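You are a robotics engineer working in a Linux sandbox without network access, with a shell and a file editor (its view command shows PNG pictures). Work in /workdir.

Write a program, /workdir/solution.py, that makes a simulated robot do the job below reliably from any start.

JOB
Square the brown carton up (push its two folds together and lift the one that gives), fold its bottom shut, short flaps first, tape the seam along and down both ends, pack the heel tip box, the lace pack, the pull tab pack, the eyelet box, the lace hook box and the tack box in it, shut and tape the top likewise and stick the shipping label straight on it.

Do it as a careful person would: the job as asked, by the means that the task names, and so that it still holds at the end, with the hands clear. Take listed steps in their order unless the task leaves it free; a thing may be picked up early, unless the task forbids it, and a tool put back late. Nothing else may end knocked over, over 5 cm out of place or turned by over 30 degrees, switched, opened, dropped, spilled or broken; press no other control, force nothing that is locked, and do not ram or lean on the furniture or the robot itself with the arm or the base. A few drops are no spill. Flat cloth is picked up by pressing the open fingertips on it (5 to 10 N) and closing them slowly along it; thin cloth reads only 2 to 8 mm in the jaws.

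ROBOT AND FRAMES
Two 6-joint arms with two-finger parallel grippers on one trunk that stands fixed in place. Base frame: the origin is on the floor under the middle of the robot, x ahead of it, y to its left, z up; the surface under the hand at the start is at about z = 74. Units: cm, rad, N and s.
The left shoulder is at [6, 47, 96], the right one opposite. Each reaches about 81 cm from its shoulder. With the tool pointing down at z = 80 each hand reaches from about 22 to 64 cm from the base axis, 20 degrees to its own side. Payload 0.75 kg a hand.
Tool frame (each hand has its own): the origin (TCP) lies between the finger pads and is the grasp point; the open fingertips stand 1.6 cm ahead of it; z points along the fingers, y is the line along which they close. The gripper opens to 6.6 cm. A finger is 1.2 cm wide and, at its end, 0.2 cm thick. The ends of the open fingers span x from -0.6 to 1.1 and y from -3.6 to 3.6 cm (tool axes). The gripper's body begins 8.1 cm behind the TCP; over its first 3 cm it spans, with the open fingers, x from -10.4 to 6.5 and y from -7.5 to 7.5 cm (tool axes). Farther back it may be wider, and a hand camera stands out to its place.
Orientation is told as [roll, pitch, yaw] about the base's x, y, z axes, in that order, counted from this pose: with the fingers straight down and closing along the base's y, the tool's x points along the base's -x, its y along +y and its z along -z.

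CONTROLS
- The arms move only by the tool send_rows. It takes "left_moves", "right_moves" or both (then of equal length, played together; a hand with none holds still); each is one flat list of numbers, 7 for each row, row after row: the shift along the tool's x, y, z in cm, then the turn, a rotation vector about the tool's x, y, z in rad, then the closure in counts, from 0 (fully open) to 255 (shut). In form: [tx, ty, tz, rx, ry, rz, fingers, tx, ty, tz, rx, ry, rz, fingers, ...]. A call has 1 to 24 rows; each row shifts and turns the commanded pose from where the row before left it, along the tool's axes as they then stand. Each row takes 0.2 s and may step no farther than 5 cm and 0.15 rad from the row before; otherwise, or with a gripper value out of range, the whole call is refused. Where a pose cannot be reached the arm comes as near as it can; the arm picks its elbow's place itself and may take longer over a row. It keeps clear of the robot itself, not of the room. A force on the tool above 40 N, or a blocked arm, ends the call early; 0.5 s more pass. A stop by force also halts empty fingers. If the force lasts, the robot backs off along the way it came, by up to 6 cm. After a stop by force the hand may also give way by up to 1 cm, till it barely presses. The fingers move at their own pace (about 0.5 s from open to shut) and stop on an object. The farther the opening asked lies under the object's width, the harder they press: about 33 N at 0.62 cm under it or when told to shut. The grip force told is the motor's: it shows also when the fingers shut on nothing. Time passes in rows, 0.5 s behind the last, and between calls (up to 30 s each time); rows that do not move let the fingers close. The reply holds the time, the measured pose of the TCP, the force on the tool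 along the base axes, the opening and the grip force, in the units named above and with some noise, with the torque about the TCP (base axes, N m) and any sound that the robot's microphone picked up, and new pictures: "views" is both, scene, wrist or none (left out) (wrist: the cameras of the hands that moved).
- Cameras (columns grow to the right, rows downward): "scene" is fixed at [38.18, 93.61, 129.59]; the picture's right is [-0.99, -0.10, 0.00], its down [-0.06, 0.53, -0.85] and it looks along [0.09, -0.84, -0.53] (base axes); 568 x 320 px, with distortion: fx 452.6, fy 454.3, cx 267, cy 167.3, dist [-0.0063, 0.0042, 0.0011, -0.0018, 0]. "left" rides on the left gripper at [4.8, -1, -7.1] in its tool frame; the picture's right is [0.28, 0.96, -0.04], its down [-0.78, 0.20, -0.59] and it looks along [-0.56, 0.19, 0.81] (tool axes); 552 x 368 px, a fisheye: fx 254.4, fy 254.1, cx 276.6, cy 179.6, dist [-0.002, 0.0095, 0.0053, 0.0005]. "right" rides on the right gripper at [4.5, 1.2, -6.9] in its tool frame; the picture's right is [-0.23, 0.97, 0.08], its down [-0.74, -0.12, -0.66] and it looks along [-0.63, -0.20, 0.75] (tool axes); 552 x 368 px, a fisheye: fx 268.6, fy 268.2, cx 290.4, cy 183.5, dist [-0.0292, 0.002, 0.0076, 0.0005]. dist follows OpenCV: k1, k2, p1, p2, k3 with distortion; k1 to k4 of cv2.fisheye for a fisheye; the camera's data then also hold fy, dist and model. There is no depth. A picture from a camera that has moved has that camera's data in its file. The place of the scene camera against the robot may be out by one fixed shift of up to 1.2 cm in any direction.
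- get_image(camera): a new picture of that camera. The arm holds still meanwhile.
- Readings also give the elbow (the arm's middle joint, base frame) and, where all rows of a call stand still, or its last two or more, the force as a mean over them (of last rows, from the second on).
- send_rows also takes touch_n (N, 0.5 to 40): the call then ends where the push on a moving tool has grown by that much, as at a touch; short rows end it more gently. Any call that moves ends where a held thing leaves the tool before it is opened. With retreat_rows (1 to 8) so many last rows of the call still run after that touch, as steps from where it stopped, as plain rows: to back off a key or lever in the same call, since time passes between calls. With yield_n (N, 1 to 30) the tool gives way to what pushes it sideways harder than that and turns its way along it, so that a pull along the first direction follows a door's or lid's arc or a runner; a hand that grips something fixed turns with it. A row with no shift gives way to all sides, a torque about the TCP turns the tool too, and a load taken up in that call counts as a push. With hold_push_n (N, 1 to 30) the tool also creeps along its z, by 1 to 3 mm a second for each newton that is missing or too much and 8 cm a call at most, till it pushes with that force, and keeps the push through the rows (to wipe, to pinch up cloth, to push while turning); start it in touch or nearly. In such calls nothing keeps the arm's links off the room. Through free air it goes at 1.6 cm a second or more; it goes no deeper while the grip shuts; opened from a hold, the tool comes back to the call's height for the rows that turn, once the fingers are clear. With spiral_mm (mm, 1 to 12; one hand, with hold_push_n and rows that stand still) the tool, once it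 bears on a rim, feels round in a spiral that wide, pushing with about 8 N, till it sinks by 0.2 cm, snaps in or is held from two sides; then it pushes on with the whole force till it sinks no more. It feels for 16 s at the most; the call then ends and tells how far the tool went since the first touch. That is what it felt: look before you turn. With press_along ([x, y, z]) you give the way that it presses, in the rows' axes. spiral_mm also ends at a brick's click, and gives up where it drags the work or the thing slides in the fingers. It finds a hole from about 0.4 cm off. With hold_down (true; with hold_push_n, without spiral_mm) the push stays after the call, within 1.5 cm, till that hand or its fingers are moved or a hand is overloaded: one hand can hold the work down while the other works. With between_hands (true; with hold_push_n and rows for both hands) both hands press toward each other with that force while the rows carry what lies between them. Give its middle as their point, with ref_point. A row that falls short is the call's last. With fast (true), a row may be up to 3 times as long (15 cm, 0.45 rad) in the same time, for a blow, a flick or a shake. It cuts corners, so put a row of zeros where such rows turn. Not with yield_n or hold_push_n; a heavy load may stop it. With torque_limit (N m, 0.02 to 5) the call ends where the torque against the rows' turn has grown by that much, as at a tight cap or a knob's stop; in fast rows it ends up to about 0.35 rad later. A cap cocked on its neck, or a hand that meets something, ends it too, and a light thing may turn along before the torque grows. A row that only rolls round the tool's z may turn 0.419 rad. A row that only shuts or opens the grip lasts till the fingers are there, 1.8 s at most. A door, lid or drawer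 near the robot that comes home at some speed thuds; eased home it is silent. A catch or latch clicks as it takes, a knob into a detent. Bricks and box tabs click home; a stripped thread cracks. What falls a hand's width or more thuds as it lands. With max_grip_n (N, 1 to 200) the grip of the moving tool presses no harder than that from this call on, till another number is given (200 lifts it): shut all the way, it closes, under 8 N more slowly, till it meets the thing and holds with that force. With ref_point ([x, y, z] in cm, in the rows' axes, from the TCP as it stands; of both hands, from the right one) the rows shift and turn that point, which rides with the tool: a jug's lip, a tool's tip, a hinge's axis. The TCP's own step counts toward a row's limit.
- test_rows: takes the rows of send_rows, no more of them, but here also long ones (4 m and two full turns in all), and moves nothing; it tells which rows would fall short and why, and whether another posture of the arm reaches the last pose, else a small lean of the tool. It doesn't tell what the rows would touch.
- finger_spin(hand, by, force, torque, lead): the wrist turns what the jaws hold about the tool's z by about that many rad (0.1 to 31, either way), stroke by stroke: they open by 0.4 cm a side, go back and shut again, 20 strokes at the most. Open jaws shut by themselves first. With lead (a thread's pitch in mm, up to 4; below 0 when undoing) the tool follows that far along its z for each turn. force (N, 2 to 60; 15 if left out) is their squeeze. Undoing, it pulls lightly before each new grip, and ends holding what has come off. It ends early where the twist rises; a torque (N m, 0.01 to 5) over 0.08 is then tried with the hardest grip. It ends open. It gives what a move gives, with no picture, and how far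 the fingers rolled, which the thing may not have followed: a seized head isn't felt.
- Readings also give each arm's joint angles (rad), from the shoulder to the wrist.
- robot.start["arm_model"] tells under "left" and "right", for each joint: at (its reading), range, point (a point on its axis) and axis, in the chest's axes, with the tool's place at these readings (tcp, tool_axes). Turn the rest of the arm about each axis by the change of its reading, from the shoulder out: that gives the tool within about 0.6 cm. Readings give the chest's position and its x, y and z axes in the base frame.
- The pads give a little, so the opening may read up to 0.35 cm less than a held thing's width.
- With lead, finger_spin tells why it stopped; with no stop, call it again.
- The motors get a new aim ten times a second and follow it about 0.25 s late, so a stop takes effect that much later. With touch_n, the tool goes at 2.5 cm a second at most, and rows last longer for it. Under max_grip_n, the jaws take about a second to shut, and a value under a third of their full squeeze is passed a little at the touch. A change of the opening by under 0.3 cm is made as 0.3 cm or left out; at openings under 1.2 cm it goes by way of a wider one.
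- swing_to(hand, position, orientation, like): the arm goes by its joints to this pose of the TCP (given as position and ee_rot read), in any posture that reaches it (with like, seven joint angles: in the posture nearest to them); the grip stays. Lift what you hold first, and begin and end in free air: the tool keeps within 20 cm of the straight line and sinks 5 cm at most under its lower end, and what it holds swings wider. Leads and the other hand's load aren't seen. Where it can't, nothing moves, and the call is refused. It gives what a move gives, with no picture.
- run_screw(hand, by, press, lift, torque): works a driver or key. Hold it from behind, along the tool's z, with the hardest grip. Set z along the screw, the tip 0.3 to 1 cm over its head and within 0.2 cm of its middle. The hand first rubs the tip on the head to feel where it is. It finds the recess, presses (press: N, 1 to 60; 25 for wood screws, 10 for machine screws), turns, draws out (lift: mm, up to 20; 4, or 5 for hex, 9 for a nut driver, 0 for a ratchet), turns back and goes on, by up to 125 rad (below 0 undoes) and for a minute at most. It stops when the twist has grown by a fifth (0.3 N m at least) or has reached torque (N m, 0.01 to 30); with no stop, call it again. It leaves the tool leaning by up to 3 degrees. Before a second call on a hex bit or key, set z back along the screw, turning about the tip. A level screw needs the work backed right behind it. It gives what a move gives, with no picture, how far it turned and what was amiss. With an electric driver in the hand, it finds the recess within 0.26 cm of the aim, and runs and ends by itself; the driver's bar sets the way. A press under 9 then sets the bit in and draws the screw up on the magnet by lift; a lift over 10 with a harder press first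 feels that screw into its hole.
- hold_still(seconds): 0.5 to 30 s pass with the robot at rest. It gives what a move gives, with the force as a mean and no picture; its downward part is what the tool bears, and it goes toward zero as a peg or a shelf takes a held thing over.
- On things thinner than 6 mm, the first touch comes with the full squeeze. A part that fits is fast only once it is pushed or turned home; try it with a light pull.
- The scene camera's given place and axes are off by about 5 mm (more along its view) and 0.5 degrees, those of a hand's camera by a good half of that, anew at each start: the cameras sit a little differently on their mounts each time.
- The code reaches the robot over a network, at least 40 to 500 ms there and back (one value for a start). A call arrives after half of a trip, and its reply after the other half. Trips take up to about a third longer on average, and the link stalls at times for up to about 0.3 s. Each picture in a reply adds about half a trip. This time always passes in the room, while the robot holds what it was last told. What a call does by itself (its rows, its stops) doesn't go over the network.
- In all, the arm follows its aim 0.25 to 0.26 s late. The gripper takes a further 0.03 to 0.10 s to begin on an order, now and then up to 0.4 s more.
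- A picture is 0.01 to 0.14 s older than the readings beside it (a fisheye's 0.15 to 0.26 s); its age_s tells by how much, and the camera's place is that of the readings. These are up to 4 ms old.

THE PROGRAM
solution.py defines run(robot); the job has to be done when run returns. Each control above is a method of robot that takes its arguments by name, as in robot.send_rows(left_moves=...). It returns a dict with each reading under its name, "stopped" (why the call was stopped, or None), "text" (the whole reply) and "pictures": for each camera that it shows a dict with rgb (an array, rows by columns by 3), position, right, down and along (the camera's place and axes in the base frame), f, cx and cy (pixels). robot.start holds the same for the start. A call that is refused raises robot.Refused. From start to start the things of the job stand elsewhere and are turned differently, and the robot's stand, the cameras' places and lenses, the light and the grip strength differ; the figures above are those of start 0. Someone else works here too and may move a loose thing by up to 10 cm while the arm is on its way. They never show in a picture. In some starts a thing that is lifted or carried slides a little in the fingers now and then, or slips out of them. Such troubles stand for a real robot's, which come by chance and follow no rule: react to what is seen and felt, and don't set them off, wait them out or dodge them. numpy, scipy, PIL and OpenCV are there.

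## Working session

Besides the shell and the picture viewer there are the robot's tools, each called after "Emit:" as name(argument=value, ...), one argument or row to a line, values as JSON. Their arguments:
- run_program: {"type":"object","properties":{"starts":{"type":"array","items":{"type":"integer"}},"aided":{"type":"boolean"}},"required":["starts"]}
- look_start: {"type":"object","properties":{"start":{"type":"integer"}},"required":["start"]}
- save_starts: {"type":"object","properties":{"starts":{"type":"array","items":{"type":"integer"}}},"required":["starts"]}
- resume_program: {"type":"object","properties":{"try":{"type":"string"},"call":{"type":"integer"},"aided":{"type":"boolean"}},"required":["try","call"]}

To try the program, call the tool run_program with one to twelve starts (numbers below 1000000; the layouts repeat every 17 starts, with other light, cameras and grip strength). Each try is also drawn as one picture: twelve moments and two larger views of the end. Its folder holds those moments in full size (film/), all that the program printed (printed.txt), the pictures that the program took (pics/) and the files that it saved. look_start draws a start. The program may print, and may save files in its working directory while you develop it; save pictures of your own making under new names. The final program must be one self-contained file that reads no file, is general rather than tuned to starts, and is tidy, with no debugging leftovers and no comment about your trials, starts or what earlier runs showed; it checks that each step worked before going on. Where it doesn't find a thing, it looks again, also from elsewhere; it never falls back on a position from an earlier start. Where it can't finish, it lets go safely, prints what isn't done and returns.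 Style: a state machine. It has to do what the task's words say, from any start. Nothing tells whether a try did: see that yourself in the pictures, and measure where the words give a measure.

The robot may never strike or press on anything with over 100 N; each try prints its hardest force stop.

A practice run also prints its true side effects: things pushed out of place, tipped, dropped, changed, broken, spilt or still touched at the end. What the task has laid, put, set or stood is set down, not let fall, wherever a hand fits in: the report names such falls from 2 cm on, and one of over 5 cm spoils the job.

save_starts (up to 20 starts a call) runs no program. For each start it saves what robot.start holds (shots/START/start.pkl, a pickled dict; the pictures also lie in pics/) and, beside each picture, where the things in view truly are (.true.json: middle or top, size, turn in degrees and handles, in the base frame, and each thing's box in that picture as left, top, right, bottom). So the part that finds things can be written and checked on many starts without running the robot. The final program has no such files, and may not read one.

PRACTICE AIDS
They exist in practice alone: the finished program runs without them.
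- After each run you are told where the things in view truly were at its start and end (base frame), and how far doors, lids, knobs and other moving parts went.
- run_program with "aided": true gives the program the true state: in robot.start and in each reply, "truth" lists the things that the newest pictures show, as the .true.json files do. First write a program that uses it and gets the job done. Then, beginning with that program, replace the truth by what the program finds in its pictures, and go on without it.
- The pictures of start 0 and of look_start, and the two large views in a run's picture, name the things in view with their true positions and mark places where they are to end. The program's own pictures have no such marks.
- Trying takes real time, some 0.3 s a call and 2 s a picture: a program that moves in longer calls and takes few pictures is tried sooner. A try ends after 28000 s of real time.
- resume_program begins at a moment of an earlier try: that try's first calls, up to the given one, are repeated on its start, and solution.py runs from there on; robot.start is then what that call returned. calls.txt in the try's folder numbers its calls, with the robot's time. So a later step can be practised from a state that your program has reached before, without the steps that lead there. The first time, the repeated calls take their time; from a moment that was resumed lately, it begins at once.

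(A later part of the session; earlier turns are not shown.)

View /workdir/runs/106_start320/film.png

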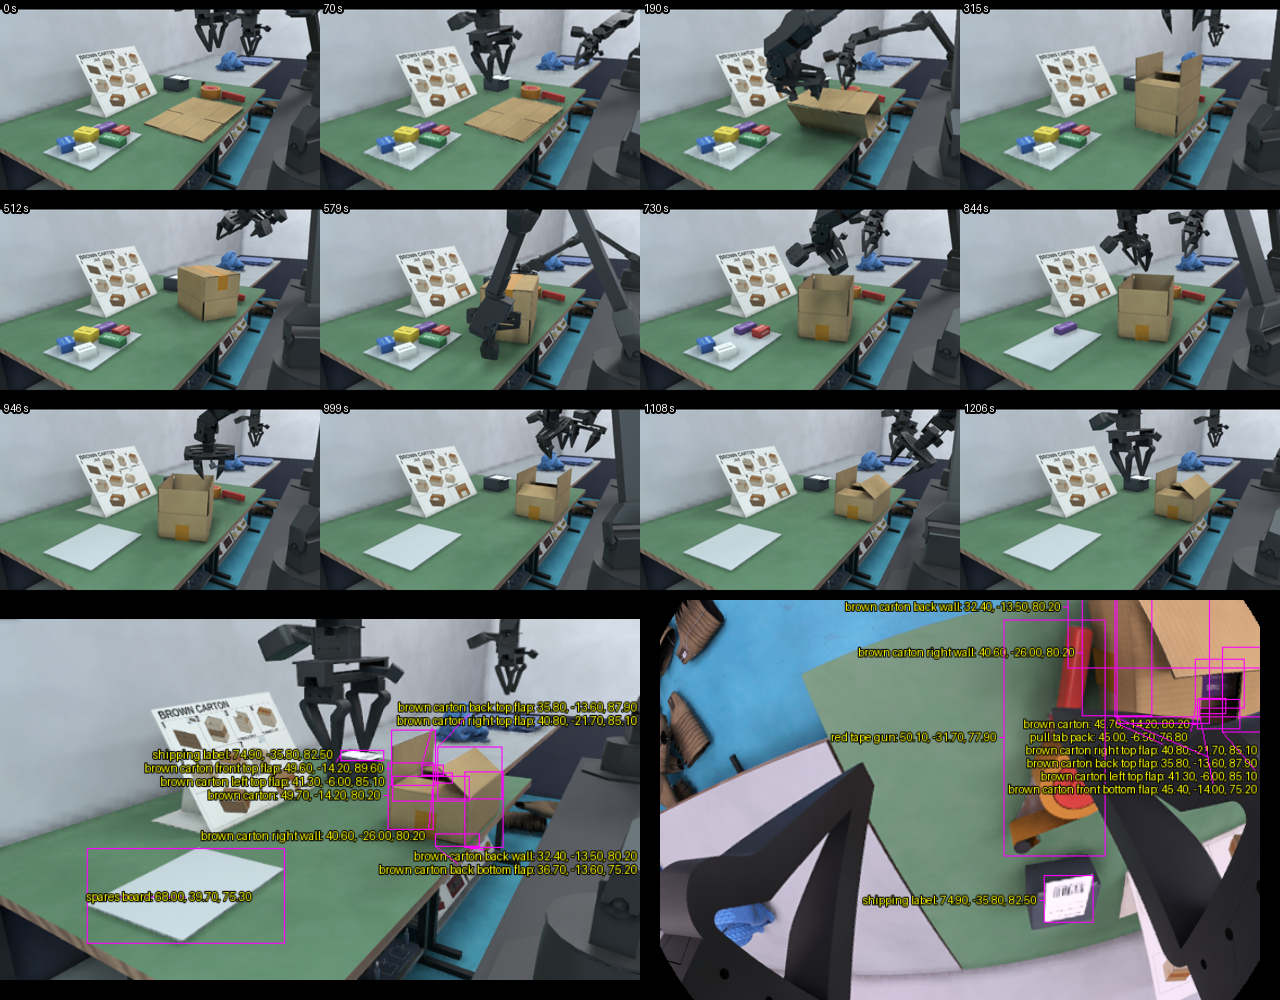

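View /workdir/runs/106_start328/film.png

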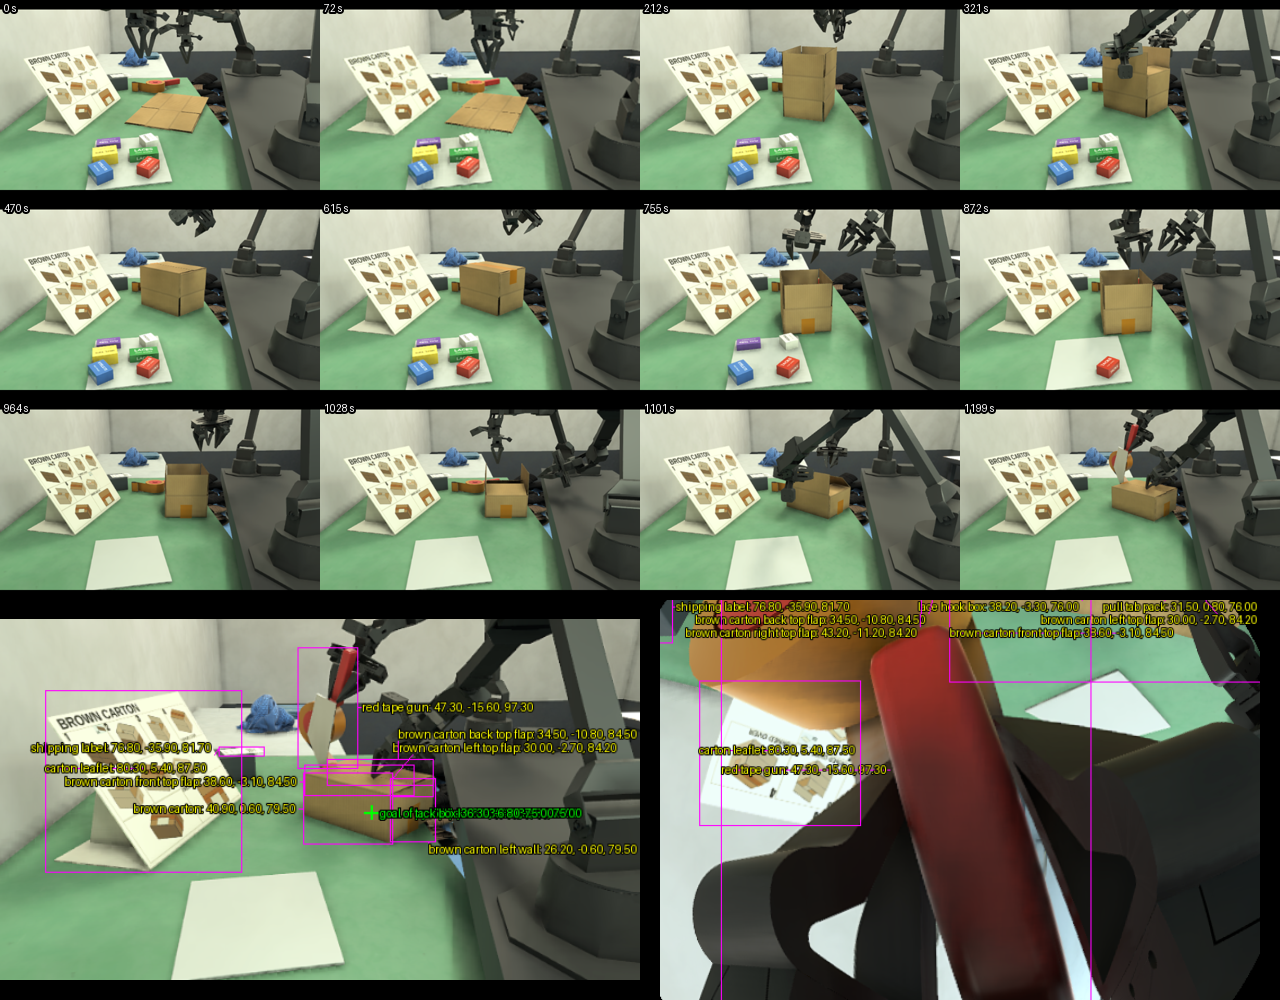

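```bash
cd /workdir && cp solution.py old/final_106.py && cp -r src old/src16 && wc src/* && cat src/h_job.py
```

```text
   237   1334   8917 src/a_base.py
   224   1534  10764 src/b_model.py
   184   1093   8892 src/c_motion.py
   122    809   6232 src/d_plan.py
   400   2936  22910 src/e_see.py
   232   1577  12884 src/f_work.py
   338   2439  20304 src/g_fold.py
   646   4208  36169 src/h_job.py
  2383  15930 127072 total


def on_tape_line(lid, s, lean, press):
    """Pose of the gun with its roller so far along the tape's line from the lid's middle, leaning back and pressed in."""
    beyond = abs(s) - (LONG / 2 + CARD)
    bend, off = np.clip(beyond / 2, 0, 1) * SQUARE, ROLLER - press
    roller = vec(np.sign(s) * (min(abs(s), LONG / 2 + CARD) + off * math.sin(bend)), 0, off * math.cos(bend) - max(beyond - 2, 0))
    return lid * Pose(roller, axes(vec(0, 1, 0), x=vec(-math.sin(rad(lean)), 0, -math.cos(rad(lean)))))


def gun_grasp(dip=41, along=-17.3, deep=-1.9):
    """The hand on the gun's handle; the gun hangs in the fingers till the handle's end bears on the hand."""
    return tips((along, HANDLE[1], deep), aim(0, dip, 180))


class Taper(Folder):
    """Working with the tape gun."""
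    # Stages as (place along the tape's line, lean, press).
    FAR_HALF = ((-20, 7, -2), (-20, 0, 2), (-17.5, 2, 2), (-15, 5, 2), (-14.4, 9, 0.8), (-13.2, 13, -0.1), (-11, 13, -0.3),
                (-11, 13, 2), (-8, 11, 2), (0, 5, 2))
    NEAR_HALF = ((0, 5, 2), (6, 5, 2), (11, 10, 2), (11.5, 15, -0.3), (13.4, 35, -0.5), (15.2, 52, -0.5), (15.2, 56, 2),
                 (17.3, 56, 2), (19.5, 56, 2), (19.5, 30, 1), (19.5, 30, -2.5), (14, 30, -4))

    def __init__(self, robot):
        super().__init__(robot)
        self.gun = self.gun_home = self.grasp = None
        self.gun_has_fallen = False

    def note_gun(self, pose):
        self.gun, self.things["gun"] = pose, gun_parts(pose)

    def hold_gun(self, grasp):
        self.grasp, gun = grasp, grasp.inv()
        self.right.carry(np.c_[gun(GUN_BALLS[:, :3]), GUN_BALLS[:, 3]], (0.5, gun(-11, 4.5, -0.3)), gun.R[:, 2])

    def plan_at_gun(self, gun, stages=((1.5, 7), (0, 0), (0, 14))):
        """A way at the gun's handle, by stages (back, above); the hand may be a little skew where its wrist would be at a stop."""
        holds = list(itertools.product(range(50, 81, 6), (0, -6, 6, -12, 12), (0, -6, 6)))
        grasps = [gun * tips(gun_grasp()(0, 0, TIP), rx(rad(roll)) @ aim(skew, dip, 180)) for dip, skew, roll in holds]
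        ways = [[grasp.moved(UP * above - gun.R[:, 0] * back) for back, above in stages] for grasp in grasps]
        bias = [dip / 20 - 2.5 + abs(skew) / 8 + abs(roll) / 5 for dip, skew, roll in holds]
        return self.plan(self.right, ways, bias, touch=["gun", "table"], width=5, margin=1.5)

    def room_round(self, gun):
        return (self.carton.boxes().distance(gun(GUN_BALLS[:, :3])) - GUN_BALLS[:, 3]).min()

    def see_gun(self):
        """Find the gun, and look once more if it is not where the camera was aimed."""
        finder = find_fallen_gun if self.gun_has_fallen else find_gun
        for _ in range(3):
            aimed, near = self.gun(-17, 5, 0), vec(*self.gun(ROLL_AXLE)[:2], self.table)
            views = [self.look((self.right, aimed, 30, (0, lean, -1)))[0] for lean in (0.6, -0.6) if self.gun_has_fallen]
            self.note_gun(self.search("tape gun", self.right, aimed, 27, lambda views: finder(views, near, 17), views)[0])
            if norm(self.gun(-17, 5, 0) - aimed) < 4:
                return

    def plan_righting(self):
        """Draw the gun toward its place: by its handle, rolling it toward its plate, or else with open fingers pressed on its roll.

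        The plan's choice is the closure and the gun's last pose.
        """
        arm, now, plans = self.right, gun_site(self.gun), []
        now[4] = wrap(now[4] + SQUARE / 2) - SQUARE / 2
        change = gun_site(self.gun_home) - now
        change[2], change[4] = wrap(change[2]), np.clip(0.6 * change[4], -rad(85), rad(85))
        handle, roll = (Pose(self.gun(point), rz(now[2])) for point in ((-21, HANDLE[1], 0), ROLL_AXLE))
        holds = [(handle * tips(-1.4 * UP, aim(0, dip, spin)), SHUT) for dip in range(50, 131, 16) for spin in (0, 180)]
        holds += [(roll * tips(1.2 * UP, aim(heading, 78)), OPEN) for heading in range(0, 360, 30) if abs(self.gun.R[2, 2]) > 0.9]
        strays = np.random.default_rng(0).normal(size=(60, 3)) * np.outer(np.linspace(0, 1, 60), (9, 9, 1.8))
        strays = [np.r_[stray, 0, 0] for stray in strays if cv2.pointPolygonTest(self.outline, tuple(now[:2] + change[:2] + stray[:2]), True) > 4]
        left_over = np.linalg.norm(np.divide(strays, (10, 10, 1, 1, 1)), axis=1)
        shares = np.array([(min(1.5 * s, 1), min(1.5 * s, 1), s * s, s, s * s) for s in np.linspace(0, 1, 15)])
        for hand, grip in holds:
            grasp = self.gun.inv() * hand
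            arm.carry(np.c_[grasp.inv()(GUN_BALLS[:, :3]), GUN_BALLS[:, 3] - 0.6])
            free = 1 if grip == SHUT else (1, 1, 0, 0, 0)
            guns = [[gun_on(self.table, now + share * free * (change + stray)) for share in shares] for stray in strays]
            ways = [[hand.moved(6 * UP), *(gun * grasp for gun in way), (way[-1] * grasp).ahead(-6)] for way in guns]
            plans.append(self.plan(arm, ways, left_over + 4 * (grip == OPEN), touch=["gun", "table"], width=6.6, margin=1.5))
            plans[-1].choice = grip, guns[plans[-1].choice][-1]
        arm.carry()
        return min(plans)

    def ready_gun(self):
        """Find the gun, and set it right step by step if it has fallen and cannot be taken as it lies."""
        arm = self.right
        for _ in range(6):
            self.see_gun()
            if self.gun.R[2, 2] > 0.9 and self.plan_at_gun(self.gun).cost < 12:
                return
            plan = self.plan_righting()
            grip, gun = plan.choice
            self.begin(plan, OPEN)
            self.follow(plan, 1, 2, pace=1.0)
            self.set_grip([arm], grip)
            self.check(arm.width > 1.2, "the hand has missed the tape gun")
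            self.note_gun(gun)
            self.follow(plan, 2, -1, pace=1.0)
            self.set_grip([arm], OPEN)
            self.follow(plan, -1)
        raise Setback("the tape gun cannot be set right")

    def take_gun(self):
        """Lift the gun with a light grip, so that it swings down till its handle bears on the hand, then hold it fast."""
        arm, plan = self.right, self.plan_at_gun(self.gun)
        self.begin(plan, gap(5))
        self.confirm("tape gun", arm, self.gun, GUN_RED, RED, 0.42)
        if not self.gun_has_fallen and norm(self.gun(ROLL_AXLE) - self.gun_home(ROLL_AXLE)) > 4:
            self.gun_home = self.gun
        self.follow(plan, 1, 2, pace=1.2)
        self.check(self.settle(arm), "the hand does not get to the tape gun")
        self.set_grip([arm], SHUT, max_grip_n=16)
        self.check(1.2 < arm.width < 3, "the hand has missed the tape gun")
        del self.things["gun"]
        self.hold_gun(gun_grasp())
        self.follow(plan, 2, pace=0.8)
        self.set_grip([arm], SHUT, max_grip_n=200)

    def see_grasp(self):
        """Show the gun to the left hand's camera, to learn how it hangs in the fingers."""
        arm = self.right
        shown = [[Pose((x, y, self.table + z), rz(rad(yaw))) * Pose(-ROLL_AXLE) * self.grasp]
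                 for x in (40, 46) for y in (8, 0) for z in (24, 32) for yaw in (40, 60, 80)]
        self.begin(self.plan(arm, shown, margin=4), pace=2.5)
        hub = (arm.pose * self.grasp.inv())(-15, 5, 0)
        views = [self.look((self.left, hub, 24, sight))[0] for sight in ((0.6, -0.5, -0.7), (-0.1, -0.6, -0.8))]
        held = lambda x: gun_grasp(*x[:3]) * Pose((0, x[3], 0), rz(x[4]) @ rx(x[5]))
        shape = lambda x: Boxes(placed(arm.pose * held(x).inv(), GUN_RED))
        fit = max((Fit(views, shape, (dip, -17.3, -1.9, 0, 0, 0), (8, 0.3, 0.3, 0.1, 0.02, 0.02), RED, 0.4, 0.8).run(20, 12, 6, 3, 3)
                   for dip in (41, 55)), key=lambda fit: fit.share)
        print("   grasp", fit.x, fit.share)
        self.check(fit.share > 0.4, "the tape gun is not in the hand as it should be")
        self.hold_gun(held(fit.x))

    def put_gun_back(self):
        """Lay the gun where it was, or a little farther from the carton."""
        arm, grasp = self.right, self.grasp
        away = unit((self.gun_home(ROLL_AXLE) - self.carton.middle()) * (1, 1, 0))
        place = self.gun_home.moved(away * np.clip(3.5 + 2 * self.setbacks - self.room_round(self.gun_home), 0, 2 + self.setbacks / 3))
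        arm.carry()
        plan = self.plan_at_gun(place, ((0, 14), (0, 7), (0, 0), (1.5, 8)))
        self.hold_gun(grasp)
        self.begin(plan, pace=2.5)
        self.follow(plan, 1, 3, pace=0.6)
        self.note_gun(place)
        self.grasp = None
        arm.carry()
        self.set_grip([arm], gap(5))
        self.follow(plan, 3)

    def plan_tape(self):
        """The gun's way, and a hold for the left hand, for the far half of the seam; its choice is the same for the near half."""
        lid, grasp, halves = self.carton.lid(), self.grasp, []
        room = dict(touch=["carton"], without=self.carton.upper_parts() + ["gun"], margin=1.5)
        self.hold_gun(grasp or gun_grasp())
        way = [on_tape_line(lid, *stage) * self.grasp for stage in self.FAR_HALF + self.NEAR_HALF]
        whole, middle = self.plan(self.right, [way], width=2, **room), len(self.FAR_HALF)
        astride = [tips((7, 0, 0), aim(heading, dip, spin), 0.25) for dip in (60, 50, 40) for spin in (0, 180) for heading in (180, 165)]
        aside = [tips((x, -6.3, 0), aim(heading, dip, spin), 0.25)
                 for x in (5, 1) for heading in (90, 115, 140) for dip in (35, 50) for spin in (0, 90, 180, 270)]
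        for first, last, holds, width, high in ((0, middle, astride, 6.6, 9), (middle, len(way), aside, 0, 4)):
            steps = [first, first, *range(first, last)]
            gun = Plan(whole.cost / 2, {self.right: [way[i] for i in steps]}, {self.right: whole.angles[self.right][steps]})
            ways = [[(lid * hold).moved(UP * above) for above in (high, 4) + (-0.4,) * (last - first)] for hold in holds]
            halves.append(self.best_together([(hold, gun) for hold in self.rated(self.left, ways, width=width, **room)], 3))
        far, near = halves
        if not grasp:
            far.cost += max(4.5 - self.room_round(self.gun), 0) ** 2 / 3
            self.grasp = None
            self.right.carry()
        return Plan(far.cost + near.cost, far.ways, far.angles, near)

    def tape_hangs_on(self):
        """Whether tape has been heard to come off the roll since it was last heard to be cut."""
        return re.findall(r"\b(?:rip|snap)\b", self.heard)[-1:] == ["rip"]

    def roll(self, *stages):
        """Pressed down, the arm also gives sideways, which is allowed for."""
        lines = [self.carton.lid() * Pose((0, 0.25 * max(press, 0) * (abs(s) < LONG / 2), 0)) for s, _, press in stages]
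        self.go({self.right: [on_tape_line(line, *stage) * self.grasp for line, stage in zip(lines, stages)]}, pace=0.5)

    def roll_firmly(self, stages, give, press=2.0):
        """Roll with a press that is told by how far the arm gives; on a wall the gun is leant against its giving. Gives the last press."""
        arm = self.right
        for s, lean, _ in stages:
            wall = np.sign(s) * (abs(s) > LONG / 2)
            outward = self.carton.lid().R @ (wall, 0, 1 - abs(wall))
            for _ in range(4):
                self.roll((s, lean + wall * 2 * (press - 2), press))
                given = outward @ ((arm.pose * self.grasp.inv()).p - (arm.goal * self.grasp.inv()).p)
                if given > give or press > 4.2:
                    break
                press = min(press + 1.2 * (give + 0.3 - given), 4.3)
            print("   wall %.1f press %.1f given %.1f" % (s, press, given), (self.carton.lid().inv() * arm.pose * self.grasp.inv()).p.round(1))
        return press

    def start_tape(self):
        """Roll up the far end; once more and firmer, if the tape is not heard to take."""
        for more in range(3):
            stages = [(s, lean - 4 * more, press) for s, lean, press in self.FAR_HALF[1:4]]
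            press = self.roll_firmly(stages[:2], 1.8 + 0.3 * more)
            if self.tape_hangs_on():
                return self.roll_firmly(stages[2:], 1.6, press)
            self.roll((*stages[1][:2], -2), self.FAR_HALF[0])
        raise Setback("the tape does not take")

    def run_tape(self):
        """Tape up the far end, along the seam and down the near end, while the left hand holds the flaps and the carton."""
        left, far = self.left, self.plan_tape()
        near = far.choice
        self.begin(far, OPEN, SHUT, pace=2.5)
        self.confirm_carton()
        self.follow(far, 1, 3, pace=1.0)
        self.press({left: -UP}, 27, 3.4)
        self.carton.upper_folds()[:] = SQUARE
        self.start_tape()
        self.roll(*self.FAR_HALF[4:7])
        press = self.roll_firmly(self.FAR_HALF[7:], 1.6)
        self.go({left: far.ways[left][1:2]})
        self.travel({left: near.angles[left][0]}, SHUT)
        self.go({left: near.ways[left][2:3]}, pace=1.0)
        self.press({left: -UP}, 27, 3.4)
        self.roll_firmly(self.NEAR_HALF[1:3], 1.6, press)
        self.roll(*self.NEAR_HALF[3:6])
        self.settle(self.right, within=0.4)
        self.cut_tape(self.roll_firmly(self.NEAR_HALF[6:9], 1.5))
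        self.go({left: near.ways[left][1:2]})

    def cut_tape(self, press):
        """Tip the blade into the tape and draw back; again and farther, if no snap is heard."""
        end, lean, _ = self.NEAR_HALF[8]
        for tipped in (30, 25, 20):
            self.roll((end, lean, press), (end, tipped, press - 1))
            if not self.tape_hangs_on():
                break
        self.roll(*self.NEAR_HALF[-2:])

    def tape_seen(self, views):
        """The share of the seam, and of the strip down each end, that the pictures show under tape."""
        lid, shares = self.carton.lid(), []
        views = views + self.look(*((arm, lid(end * LONG / 2, 0, -3), 24, lid.R @ (-end, 0, -1)) for arm, end in ((self.left, 1), (self.right, -1))))
        for view in views:
            view.hide(self.carton.boxes())
        for first, last in ((-11, 11), (-18, -15), (15, 18)):
            strip = np.array([[on_tape_line(lid, s, 0, ROLLER - 0.1)(0, 0, y) for s in np.linspace(first, last, 12)] for y in (-0.8, 0.8)])
            shares.append(float((plan_view(views, strip, TAPE) + 0.1 >= plan_view(views, strip, CARDBOARD)).mean()))
        return shares


def on_label(place, x, z, skew, dip, spin):
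    """The hand at a label; however skew it holds, the label bends straight across."""
    return place * tips((x, 0, z), ry(rad(dip)) @ aim(skew, 0, spin), 0.25)


class Packer(Taper):
    """Putting the goods in and the label on."""
    # The end and the side of the carton's floor for each item.
    SLOTS = {"heel tip box": (1, 1), "lace pack": (1, -1), "pull tab pack": (-1, 1), "eyelet box": (-1, -1), "lace hook box": (0, 1), "tack box": (0, -1)}
< truncated lines 269-370 >
....0)
        self.confirm_carton()
        self.follow(put, 1, 3, pace=1.2)
        self.settle(arm, within=0.25)
        self.follow(put, 3, pace=0.8)
        self.carried = None
        self.things[name] = [(arm.pose * held, half)]
        arm.carry()
        self.set_grip([arm], gap(arm.width + 0.9), max_grip_n=200)
        self.go({arm: [put.ways[arm][3].ahead(-2.5)] + put.ways[arm][1::-1]})

    def see_inside(self, name):
        """Look into the carton for an item, and note where it lies."""
        for lean in (0.12, 0.35, -0.1):
            views = self.look((self.left, self.floor()(self.slot(name) / 2, 0, 0), 33, self.floor().R @ (lean * np.sign(self.slot(name)), 0, -1)))
            self.see_carton(views=views + self.pictures("scene"))
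            views[0].hide(self.carton.boxes())
            sure, foot, _ = find_tumbled(views, name, self.halves[name], self.floor().p, 9)
            print("   inside", name, sure, self.floor().inv() * foot, self.slot(name))
            if sure > 0.43 and oblong((LONG / 2, SHORT / 2))(self.floor().inv()(foot.p)[:2]) < 0:
                self.packed[name] = self.floor().inv()(foot.p)[0]
                self.things.pop(name, None)
                return True
        return False

    def note_label(self, pose):
        self.label, self.things["feeder"] = pose, [(pose * Pose((2.6, 0, -0.05 - FEEDER[2])), FEEDER)]

    def take_label(self):
        """Pinch the label's free end and peel it off the feeder. Gives the skew and spin of the hand on it."""
        arm = self.right
        self.note_label(self.search("shipping label", arm, self.label.p, 24, lambda views: find_label(views, self.label.p, 17))[0])
        stages = ((-10, 1.2), (-4.4, 0), (-4.4, 1), (-4.6, 3), (-5.5, 6), (-8, 9), (-12, 12))
        holds = list(itertools.product((0, -10, 10), range(15, 46, 5), (90, 270)))
        ways = [[on_label(self.label, x, z, *hold) for x, z in stages] for hold in holds]
        laying = {spin: min(self.plan_label(0, spin).cost, 2 * self.limit) for spin in (90, 270)}
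        plan = self.plan(arm, ways, [abs(skew) / 5 + abs(dip - 20) / 10 + laying[spin] / 2 for skew, dip, spin in holds], touch=["feeder"], width=3, margin=1.2)
        self.begin(plan, gap(3))
        self.confirm("shipping label", arm, self.label, [(Pose(), LABEL)], GREY)
        self.settle(arm)
        self.follow(plan, 1, 2, pace=1.0)
        self.settle(arm)
        self.set_grip([arm], SHUT)
        self.follow(plan, 2, pace=0.6)
        left_behind = locate(self.pictures(arm.side, "scene"), [(Pose(), LABEL)], PAPER, [(0, self.label)], (1, 1, 0.2, 0.1, 0.001))[0]
        print("   left behind", left_behind)
        self.check(left_behind < 0.55, "the hand has missed the shipping label")
        up = vec(0, np.sign(arm.pose.R[2, 1]), 0)
        arm.carry(np.array([(x, -up[1] * z / 4, z + TIP, 2.2) for x in (-2, 2) for z in (3, 8)]), up=up)
        return holds[plan.choice][::2]

    def label_places(self):
        """Where the leaflet shows the label: along the seam, in the middle of a long flap."""
        return [self.carton.lid() * Pose((0, y, 0), rz(yaw)) for y in (3.9, -3.9) for yaw in (math.pi, 0)]

    def plan_label(self, skew=0, spin=270):
        """The right hand lays the label down from its far end on, while the left one holds the carton."""
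        lid, plans = self.carton.lid(), []
        stages = ((-2.5, 10), (-2.2, 6.5), (-3.2, 4.5), (-4, 2.5), (-4.3, 1.3), (-5.4, 1.3), (-6.5, 1.3), (-9, 2), (-10, 8))
        for number, place in enumerate(self.label_places()):
            lays = [[on_label(place, x, z, skew, dip, spin) for x, z in stages] for dip in (28, 35)]
            holds = [[tips(2.15 * lid.p - 1.15 * place.p + UP * above, lid.R @ aim(heading, dip, roll), 0.25) for above in (4,) + (0,) * 8]
                     for heading in (90, 115, 140) for dip in (35, 50, 65) for roll in (90, 270)]
            plans.append(self.plan_each({self.left: holds, self.right: lays}, touch=["carton"], width=1.4))
            plans[-1].choice = number
        return min(plans)

    def lay_label(self, hold):
        arm, plan = self.right, self.plan_label(*hold)
        self.begin(plan, SHUT, pace=2.5)
        self.confirm_carton()
        self.follow(plan, 1, 2, pace=1.0)
        self.press({self.left: -UP}, 20, 1.4)
        self.settle(arm)
        self.go({arm: plan.ways[arm][2:5]}, pace=0.5)
        arm.carry()
        self.label_laid = self.label_places()[plan.choice]
        self.set_grip([arm], gap(1.4))
        self.go({arm: plan.ways[arm][5:8]}, pace=0.4)
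        self.go({arm: plan.ways[arm][8:], self.left: [None, plan.ways[self.left][0]]})

    def see_label(self):
        """Find the label on the carton."""
        self.see_carton()
        lid = self.carton.lid().p
        self.label_laid = self.search("label on the carton", self.right, lid, 26, lambda views: find_label(views, lid, 8))[0]
        print("   label", self.carton.lid().inv() * self.label_laid)
        return self.label_laid

    def press_label(self):
        ways = [[self.label_laid * tips((x, 0, z), aim(heading, dip, spin), 0.25) for x in (3.8, 0, -3.8) for z in (3, 0, 3)]
                for heading in range(0, 360, 45) for dip in (70, 85) for spin in (0, 180)]
        plan = min(self.plan(arm, ways, touch=["carton"], width=3) for arm in self.arms.values())
        self.begin(plan, gap(3))
        for first, last in ((1, 2), (2, 5), (5, 8)):
            self.follow(plan, first, last, pace=1.0)
            self.press(dict.fromkeys(plan.ways, -UP), 20, 1.3)
        self.follow(plan, 8)


# ---- The state machine ----

class Job(Packer):
    """The job as a state machine: each state does a step, checks it, and names the state that comes next."""
    TRIES = 5

    def survey(self):
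        self.things = {"unknown": [(Pose((60, 0, self.table)), (40, 90, 10)), (Pose((88, 0, self.table + 14)), (30, 50, 20))]}
        self.carton, views = None, []
        for arm in self.arms.values():
            self.anchor(arm)
        for x, y, dip, spin in ((36, 42, 84, 0), (42, 38, 80, 150), (34, 15, 86, 0)):
            self.travel({arm: arm.link.postures(Pose((x, -arm.link.sign * y, 108), aim(0, dip, -arm.link.sign * spin)))[0] for arm in self.arms.values()}, OPEN)
            views += self.pictures(*SIDES, *["scene"] * (not views))
        score, guess = find_flat_carton(views, self.table)
        self.check(score > 0.3, "the flat carton is not to be seen")
        for arm in self.arms.values():
            views += self.look_round(arm, Carton(lying(*guess), FLAT).middle())
        fit = calibrate(views, self.eyes.values(), guess)
        print("   calibrated", score, fit.share, fit.x[:4], np.degrees(self.left.offsets), np.degrees(self.right.offsets))
        for arm in self.arms.values():
            self.anchor(arm)
        self.check(fit.share > 0.7, "the pictures of the flat carton do not agree")
        self.table, self.carton, self.views = fit.x[3], Carton(lying(*fit.x[:4]), FLAT), views
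        return self.take_stock

    def take_stock(self):
        tint, self.outline = find_table_top(self.views, self.carton, self.table)
        sure, leaflet, _ = find_leaflet(self.views, self.table, tint)
        if sure > 0.4:
            self.things["leaflet"] = [(leaflet * part * Pose((3, 0, 0)), np.add(half, (3, 0, 0))) for part, half in LEAFLET]
        board, scale = self.search("spares board", self.left, (50, 36, self.table), 38, lambda views: find_board(views, self.table), self.views)
        self.things["board"] = [(board.moved(-BOARD * UP), BOARD * scale)]
        near = vec(52, -28, self.table)
        self.gun_home = self.search("tape gun", self.right, near, 35, lambda views: find_gun(views, near, 30), self.views)[0]
        self.note_gun(self.gun_home)
        near = vec(66, -28, self.table + 2 * FEEDER[2])
        self.note_label(self.search("shipping label", self.right, near, 30, lambda views: find_label(views, near, 30), self.views)[0])
        views = [self.look((self.left, board.p, 32, sight))[0] for sight in ((0, 0, -1), (0.3, 0.6, -1), (0.3, -0.6, -1))]
        for name, (size, _) in ITEMS.items():
            alike = [2 * half.max() / ITEMS[other][0][0] for other, half in self.halves.items() if other.split()[-1] == name.split()[-1]]
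            finder = lambda views: find_tumbled(views, name, vec(*size) / 2 * np.median(alike or [1]), board.p, 9 + 2 * len(views), 0.05)
            foot, self.halves[name] = self.search(name, self.left, board.p, 32, finder, views)
            self.note_item(name, foot)
        del self.things["unknown"]
        return self.square_up

    def square_up(self):
        if self.carton.is_flat():
            self.bring_to_site(self.FLAT_SITE, self.plan_opening)
        if self.carton.corner < rad(72):
            self.open_up()
        self.check(self.carton.corner > rad(72), "the carton has not stayed open")
        return self.stand

    def stand(self):
        if not self.carton.stands():
            self.make_room()
            self.turn_over()
        self.check(self.carton.stands(), "the carton does not stand")
        return self.shut_short_flaps

    def shut_short_flaps(self):
        if self.carton.upper_folds()[1::2].max() < 0.25:
            self.bring_to_site(self.FOLDING_SITE, self.plan_short, *[self.plan_tuck] * bool(self.taped), corner=None if self.taped else SQUARE)
            self.check(abs(self.carton.corner - SQUARE) < rad(4), "the carton is not square")
        self.fold_short()
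        self.check(self.carton.upper_folds()[1::2].min() > rad(55), "a short flap has not stayed down")
        return self.shut_long_flaps

    def shut_long_flaps(self):
        if self.carton.upper_folds()[1::2].min() < rad(79) and self.carton.upper_folds()[::2].max() < 0.5:
            self.bring_to_site(self.PACKING_SITE, self.plan_tuck)
            self.tuck()
            self.check(self.carton.upper_folds()[::2].max() > 0.5, "the long flap has not gone over the short ones")
        self.bring_to_site(self.TAPING_SITE, self.plan_tape, self.plan_long)
        self.fold_long()
        self.check(self.carton.upper_folds().min() > rad(35), "a flap has not stayed down")
        return self.tape

    def tape(self):
        self.ready_gun()
        if self.plan_tape().cost > 14 - 4 * self.setbacks:
            self.bring_to_site(self.TAPING_SITE, self.plan_tape)
        self.take_gun()
        self.see_grasp()
        self.run_tape()
        self.put_gun_back()
        views = self.see_carton()
        self.check(self.carton.upper_folds()[::2].min() > rad(68), "the tape does not hold the flaps")
        self.carton.upper_folds()[:] = SQUARE
        shares = self.tape_seen(views)
        print("   tape", shares)
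        self.check(min(shares) > 0.7, "the tape does not run along the seam and down both ends")
        self.taped.add(self.carton.upper_end())
        return self.stick_label if TOP in self.taped else self.turn

    def turn(self):
        if self.carton.upper_end() == BOTTOM:
            if self.carton.stands():
                self.bring_to_site(self.PACKING_SITE, self.plan_turning)
            else:
                self.make_room()
            self.turn_over()
        self.check(self.carton.upper_end() == TOP, "the carton does not stand on its bottom")
        return self.pack

    def pack(self):
        """An item that gives trouble waits till the others are out of its way."""
        if not (self.waiting[0] in self.lifted and self.see_inside(self.waiting[0])):
            if self.setbacks >= 3:
                self.waiting.append(self.waiting.pop(0))
            self.bring_to_site(self.PACKING_SITE, self.plan_packing)
            self.pack_item(self.waiting[0])
            self.check(self.see_inside(self.waiting[0]), "the %s is not in the carton" % self.waiting[0])
        del self.waiting[0]
        return self.pack if self.waiting else self.shut_short_flaps

    def stick_label(self):
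        if not self.label_laid:
            self.bring_to_site(self.TAPING_SITE, self.plan_label)
            self.lay_label(self.take_label())
        self.see_label()
        self.press_label()
        self.check(abs(wrap(yaw_of(self.see_label()) - yaw_of(self.carton.pose), SQUARE)) < rad(8), "the label is not straight")
        return self.finish

    def finish(self):
        self.park(self.left, self.right)

    def let_go(self):
        """Put down what the hands hold, and take them off what they touch."""
        if self.carried:
            name, take, self.things[name] = self.carried
            if self.left.width > 2:
                self.travel({self.left: take.angles[self.left][0]}, pace=3.0)
                self.follow(take, 1, pace=1.0)
            else:
                self.note_item(name, Pose((*self.left.pose.p[:2], self.table + BOARD[2])))
            self.carried = None
        if self.grasp and self.right.width > 1.2:
            self.put_gun_back()
        elif self.grasp:
            self.note_gun(gun_on(self.table, gun_site(self.right.pose * self.grasp.inv()) * (1, 1, 1, 0, 0)))
            self.grasp, self.gun_has_fallen = None, True
        for arm in self.arms.values():
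            arm.carry()
            self.move({arm: [(None, gap(arm.width + 1.5)), None, None]}, max_grip_n=200)
            away = arm.goal.ahead(-3).moved(UP * 2)
            if arm.link.slack(arm.link.nearest(away, arm.goal_q)) > 0.03:
                self.move({arm: [away]}, pace=1.0)

    def undone(self):
        steps = [("squaring the carton up", self.carton and self.carton.corner > rad(55)), ("shutting and taping the bottom", BOTTOM in self.taped)]
        steps += [("packing the " + name, name in self.packed) for name in ITEMS]
        steps += [("shutting and taping the top", TOP in self.taped), ("sticking the label on straight", False)]
        return ", ".join(step for step, done in steps if not done)

    def give_up(self):
        for step in (self.let_go, self.finish):
            try:
                step()
            except Exception as trouble:
                self.report(step, trouble)
        print("Not done: " + self.undone())

    def run(self):
        """After a setback the hands let go, the carton is looked at anew, and the same state is tried again."""
        state = self.survey
        while state:
            if self.setbacks == self.TRIES:
                return self.give_up()
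            try:
                if self.setbacks:
                    self.let_go()
                    if self.carton:
                        self.see_carton()
                state, self.setbacks = self.enter(state), 0
            except Exception as trouble:
                self.setbacks += 1
                self.report(state, trouble)

    def enter(self, state):
        return state()

    def report(self, state, trouble):
        print("%s: %s" % (state.__name__, trouble))
```

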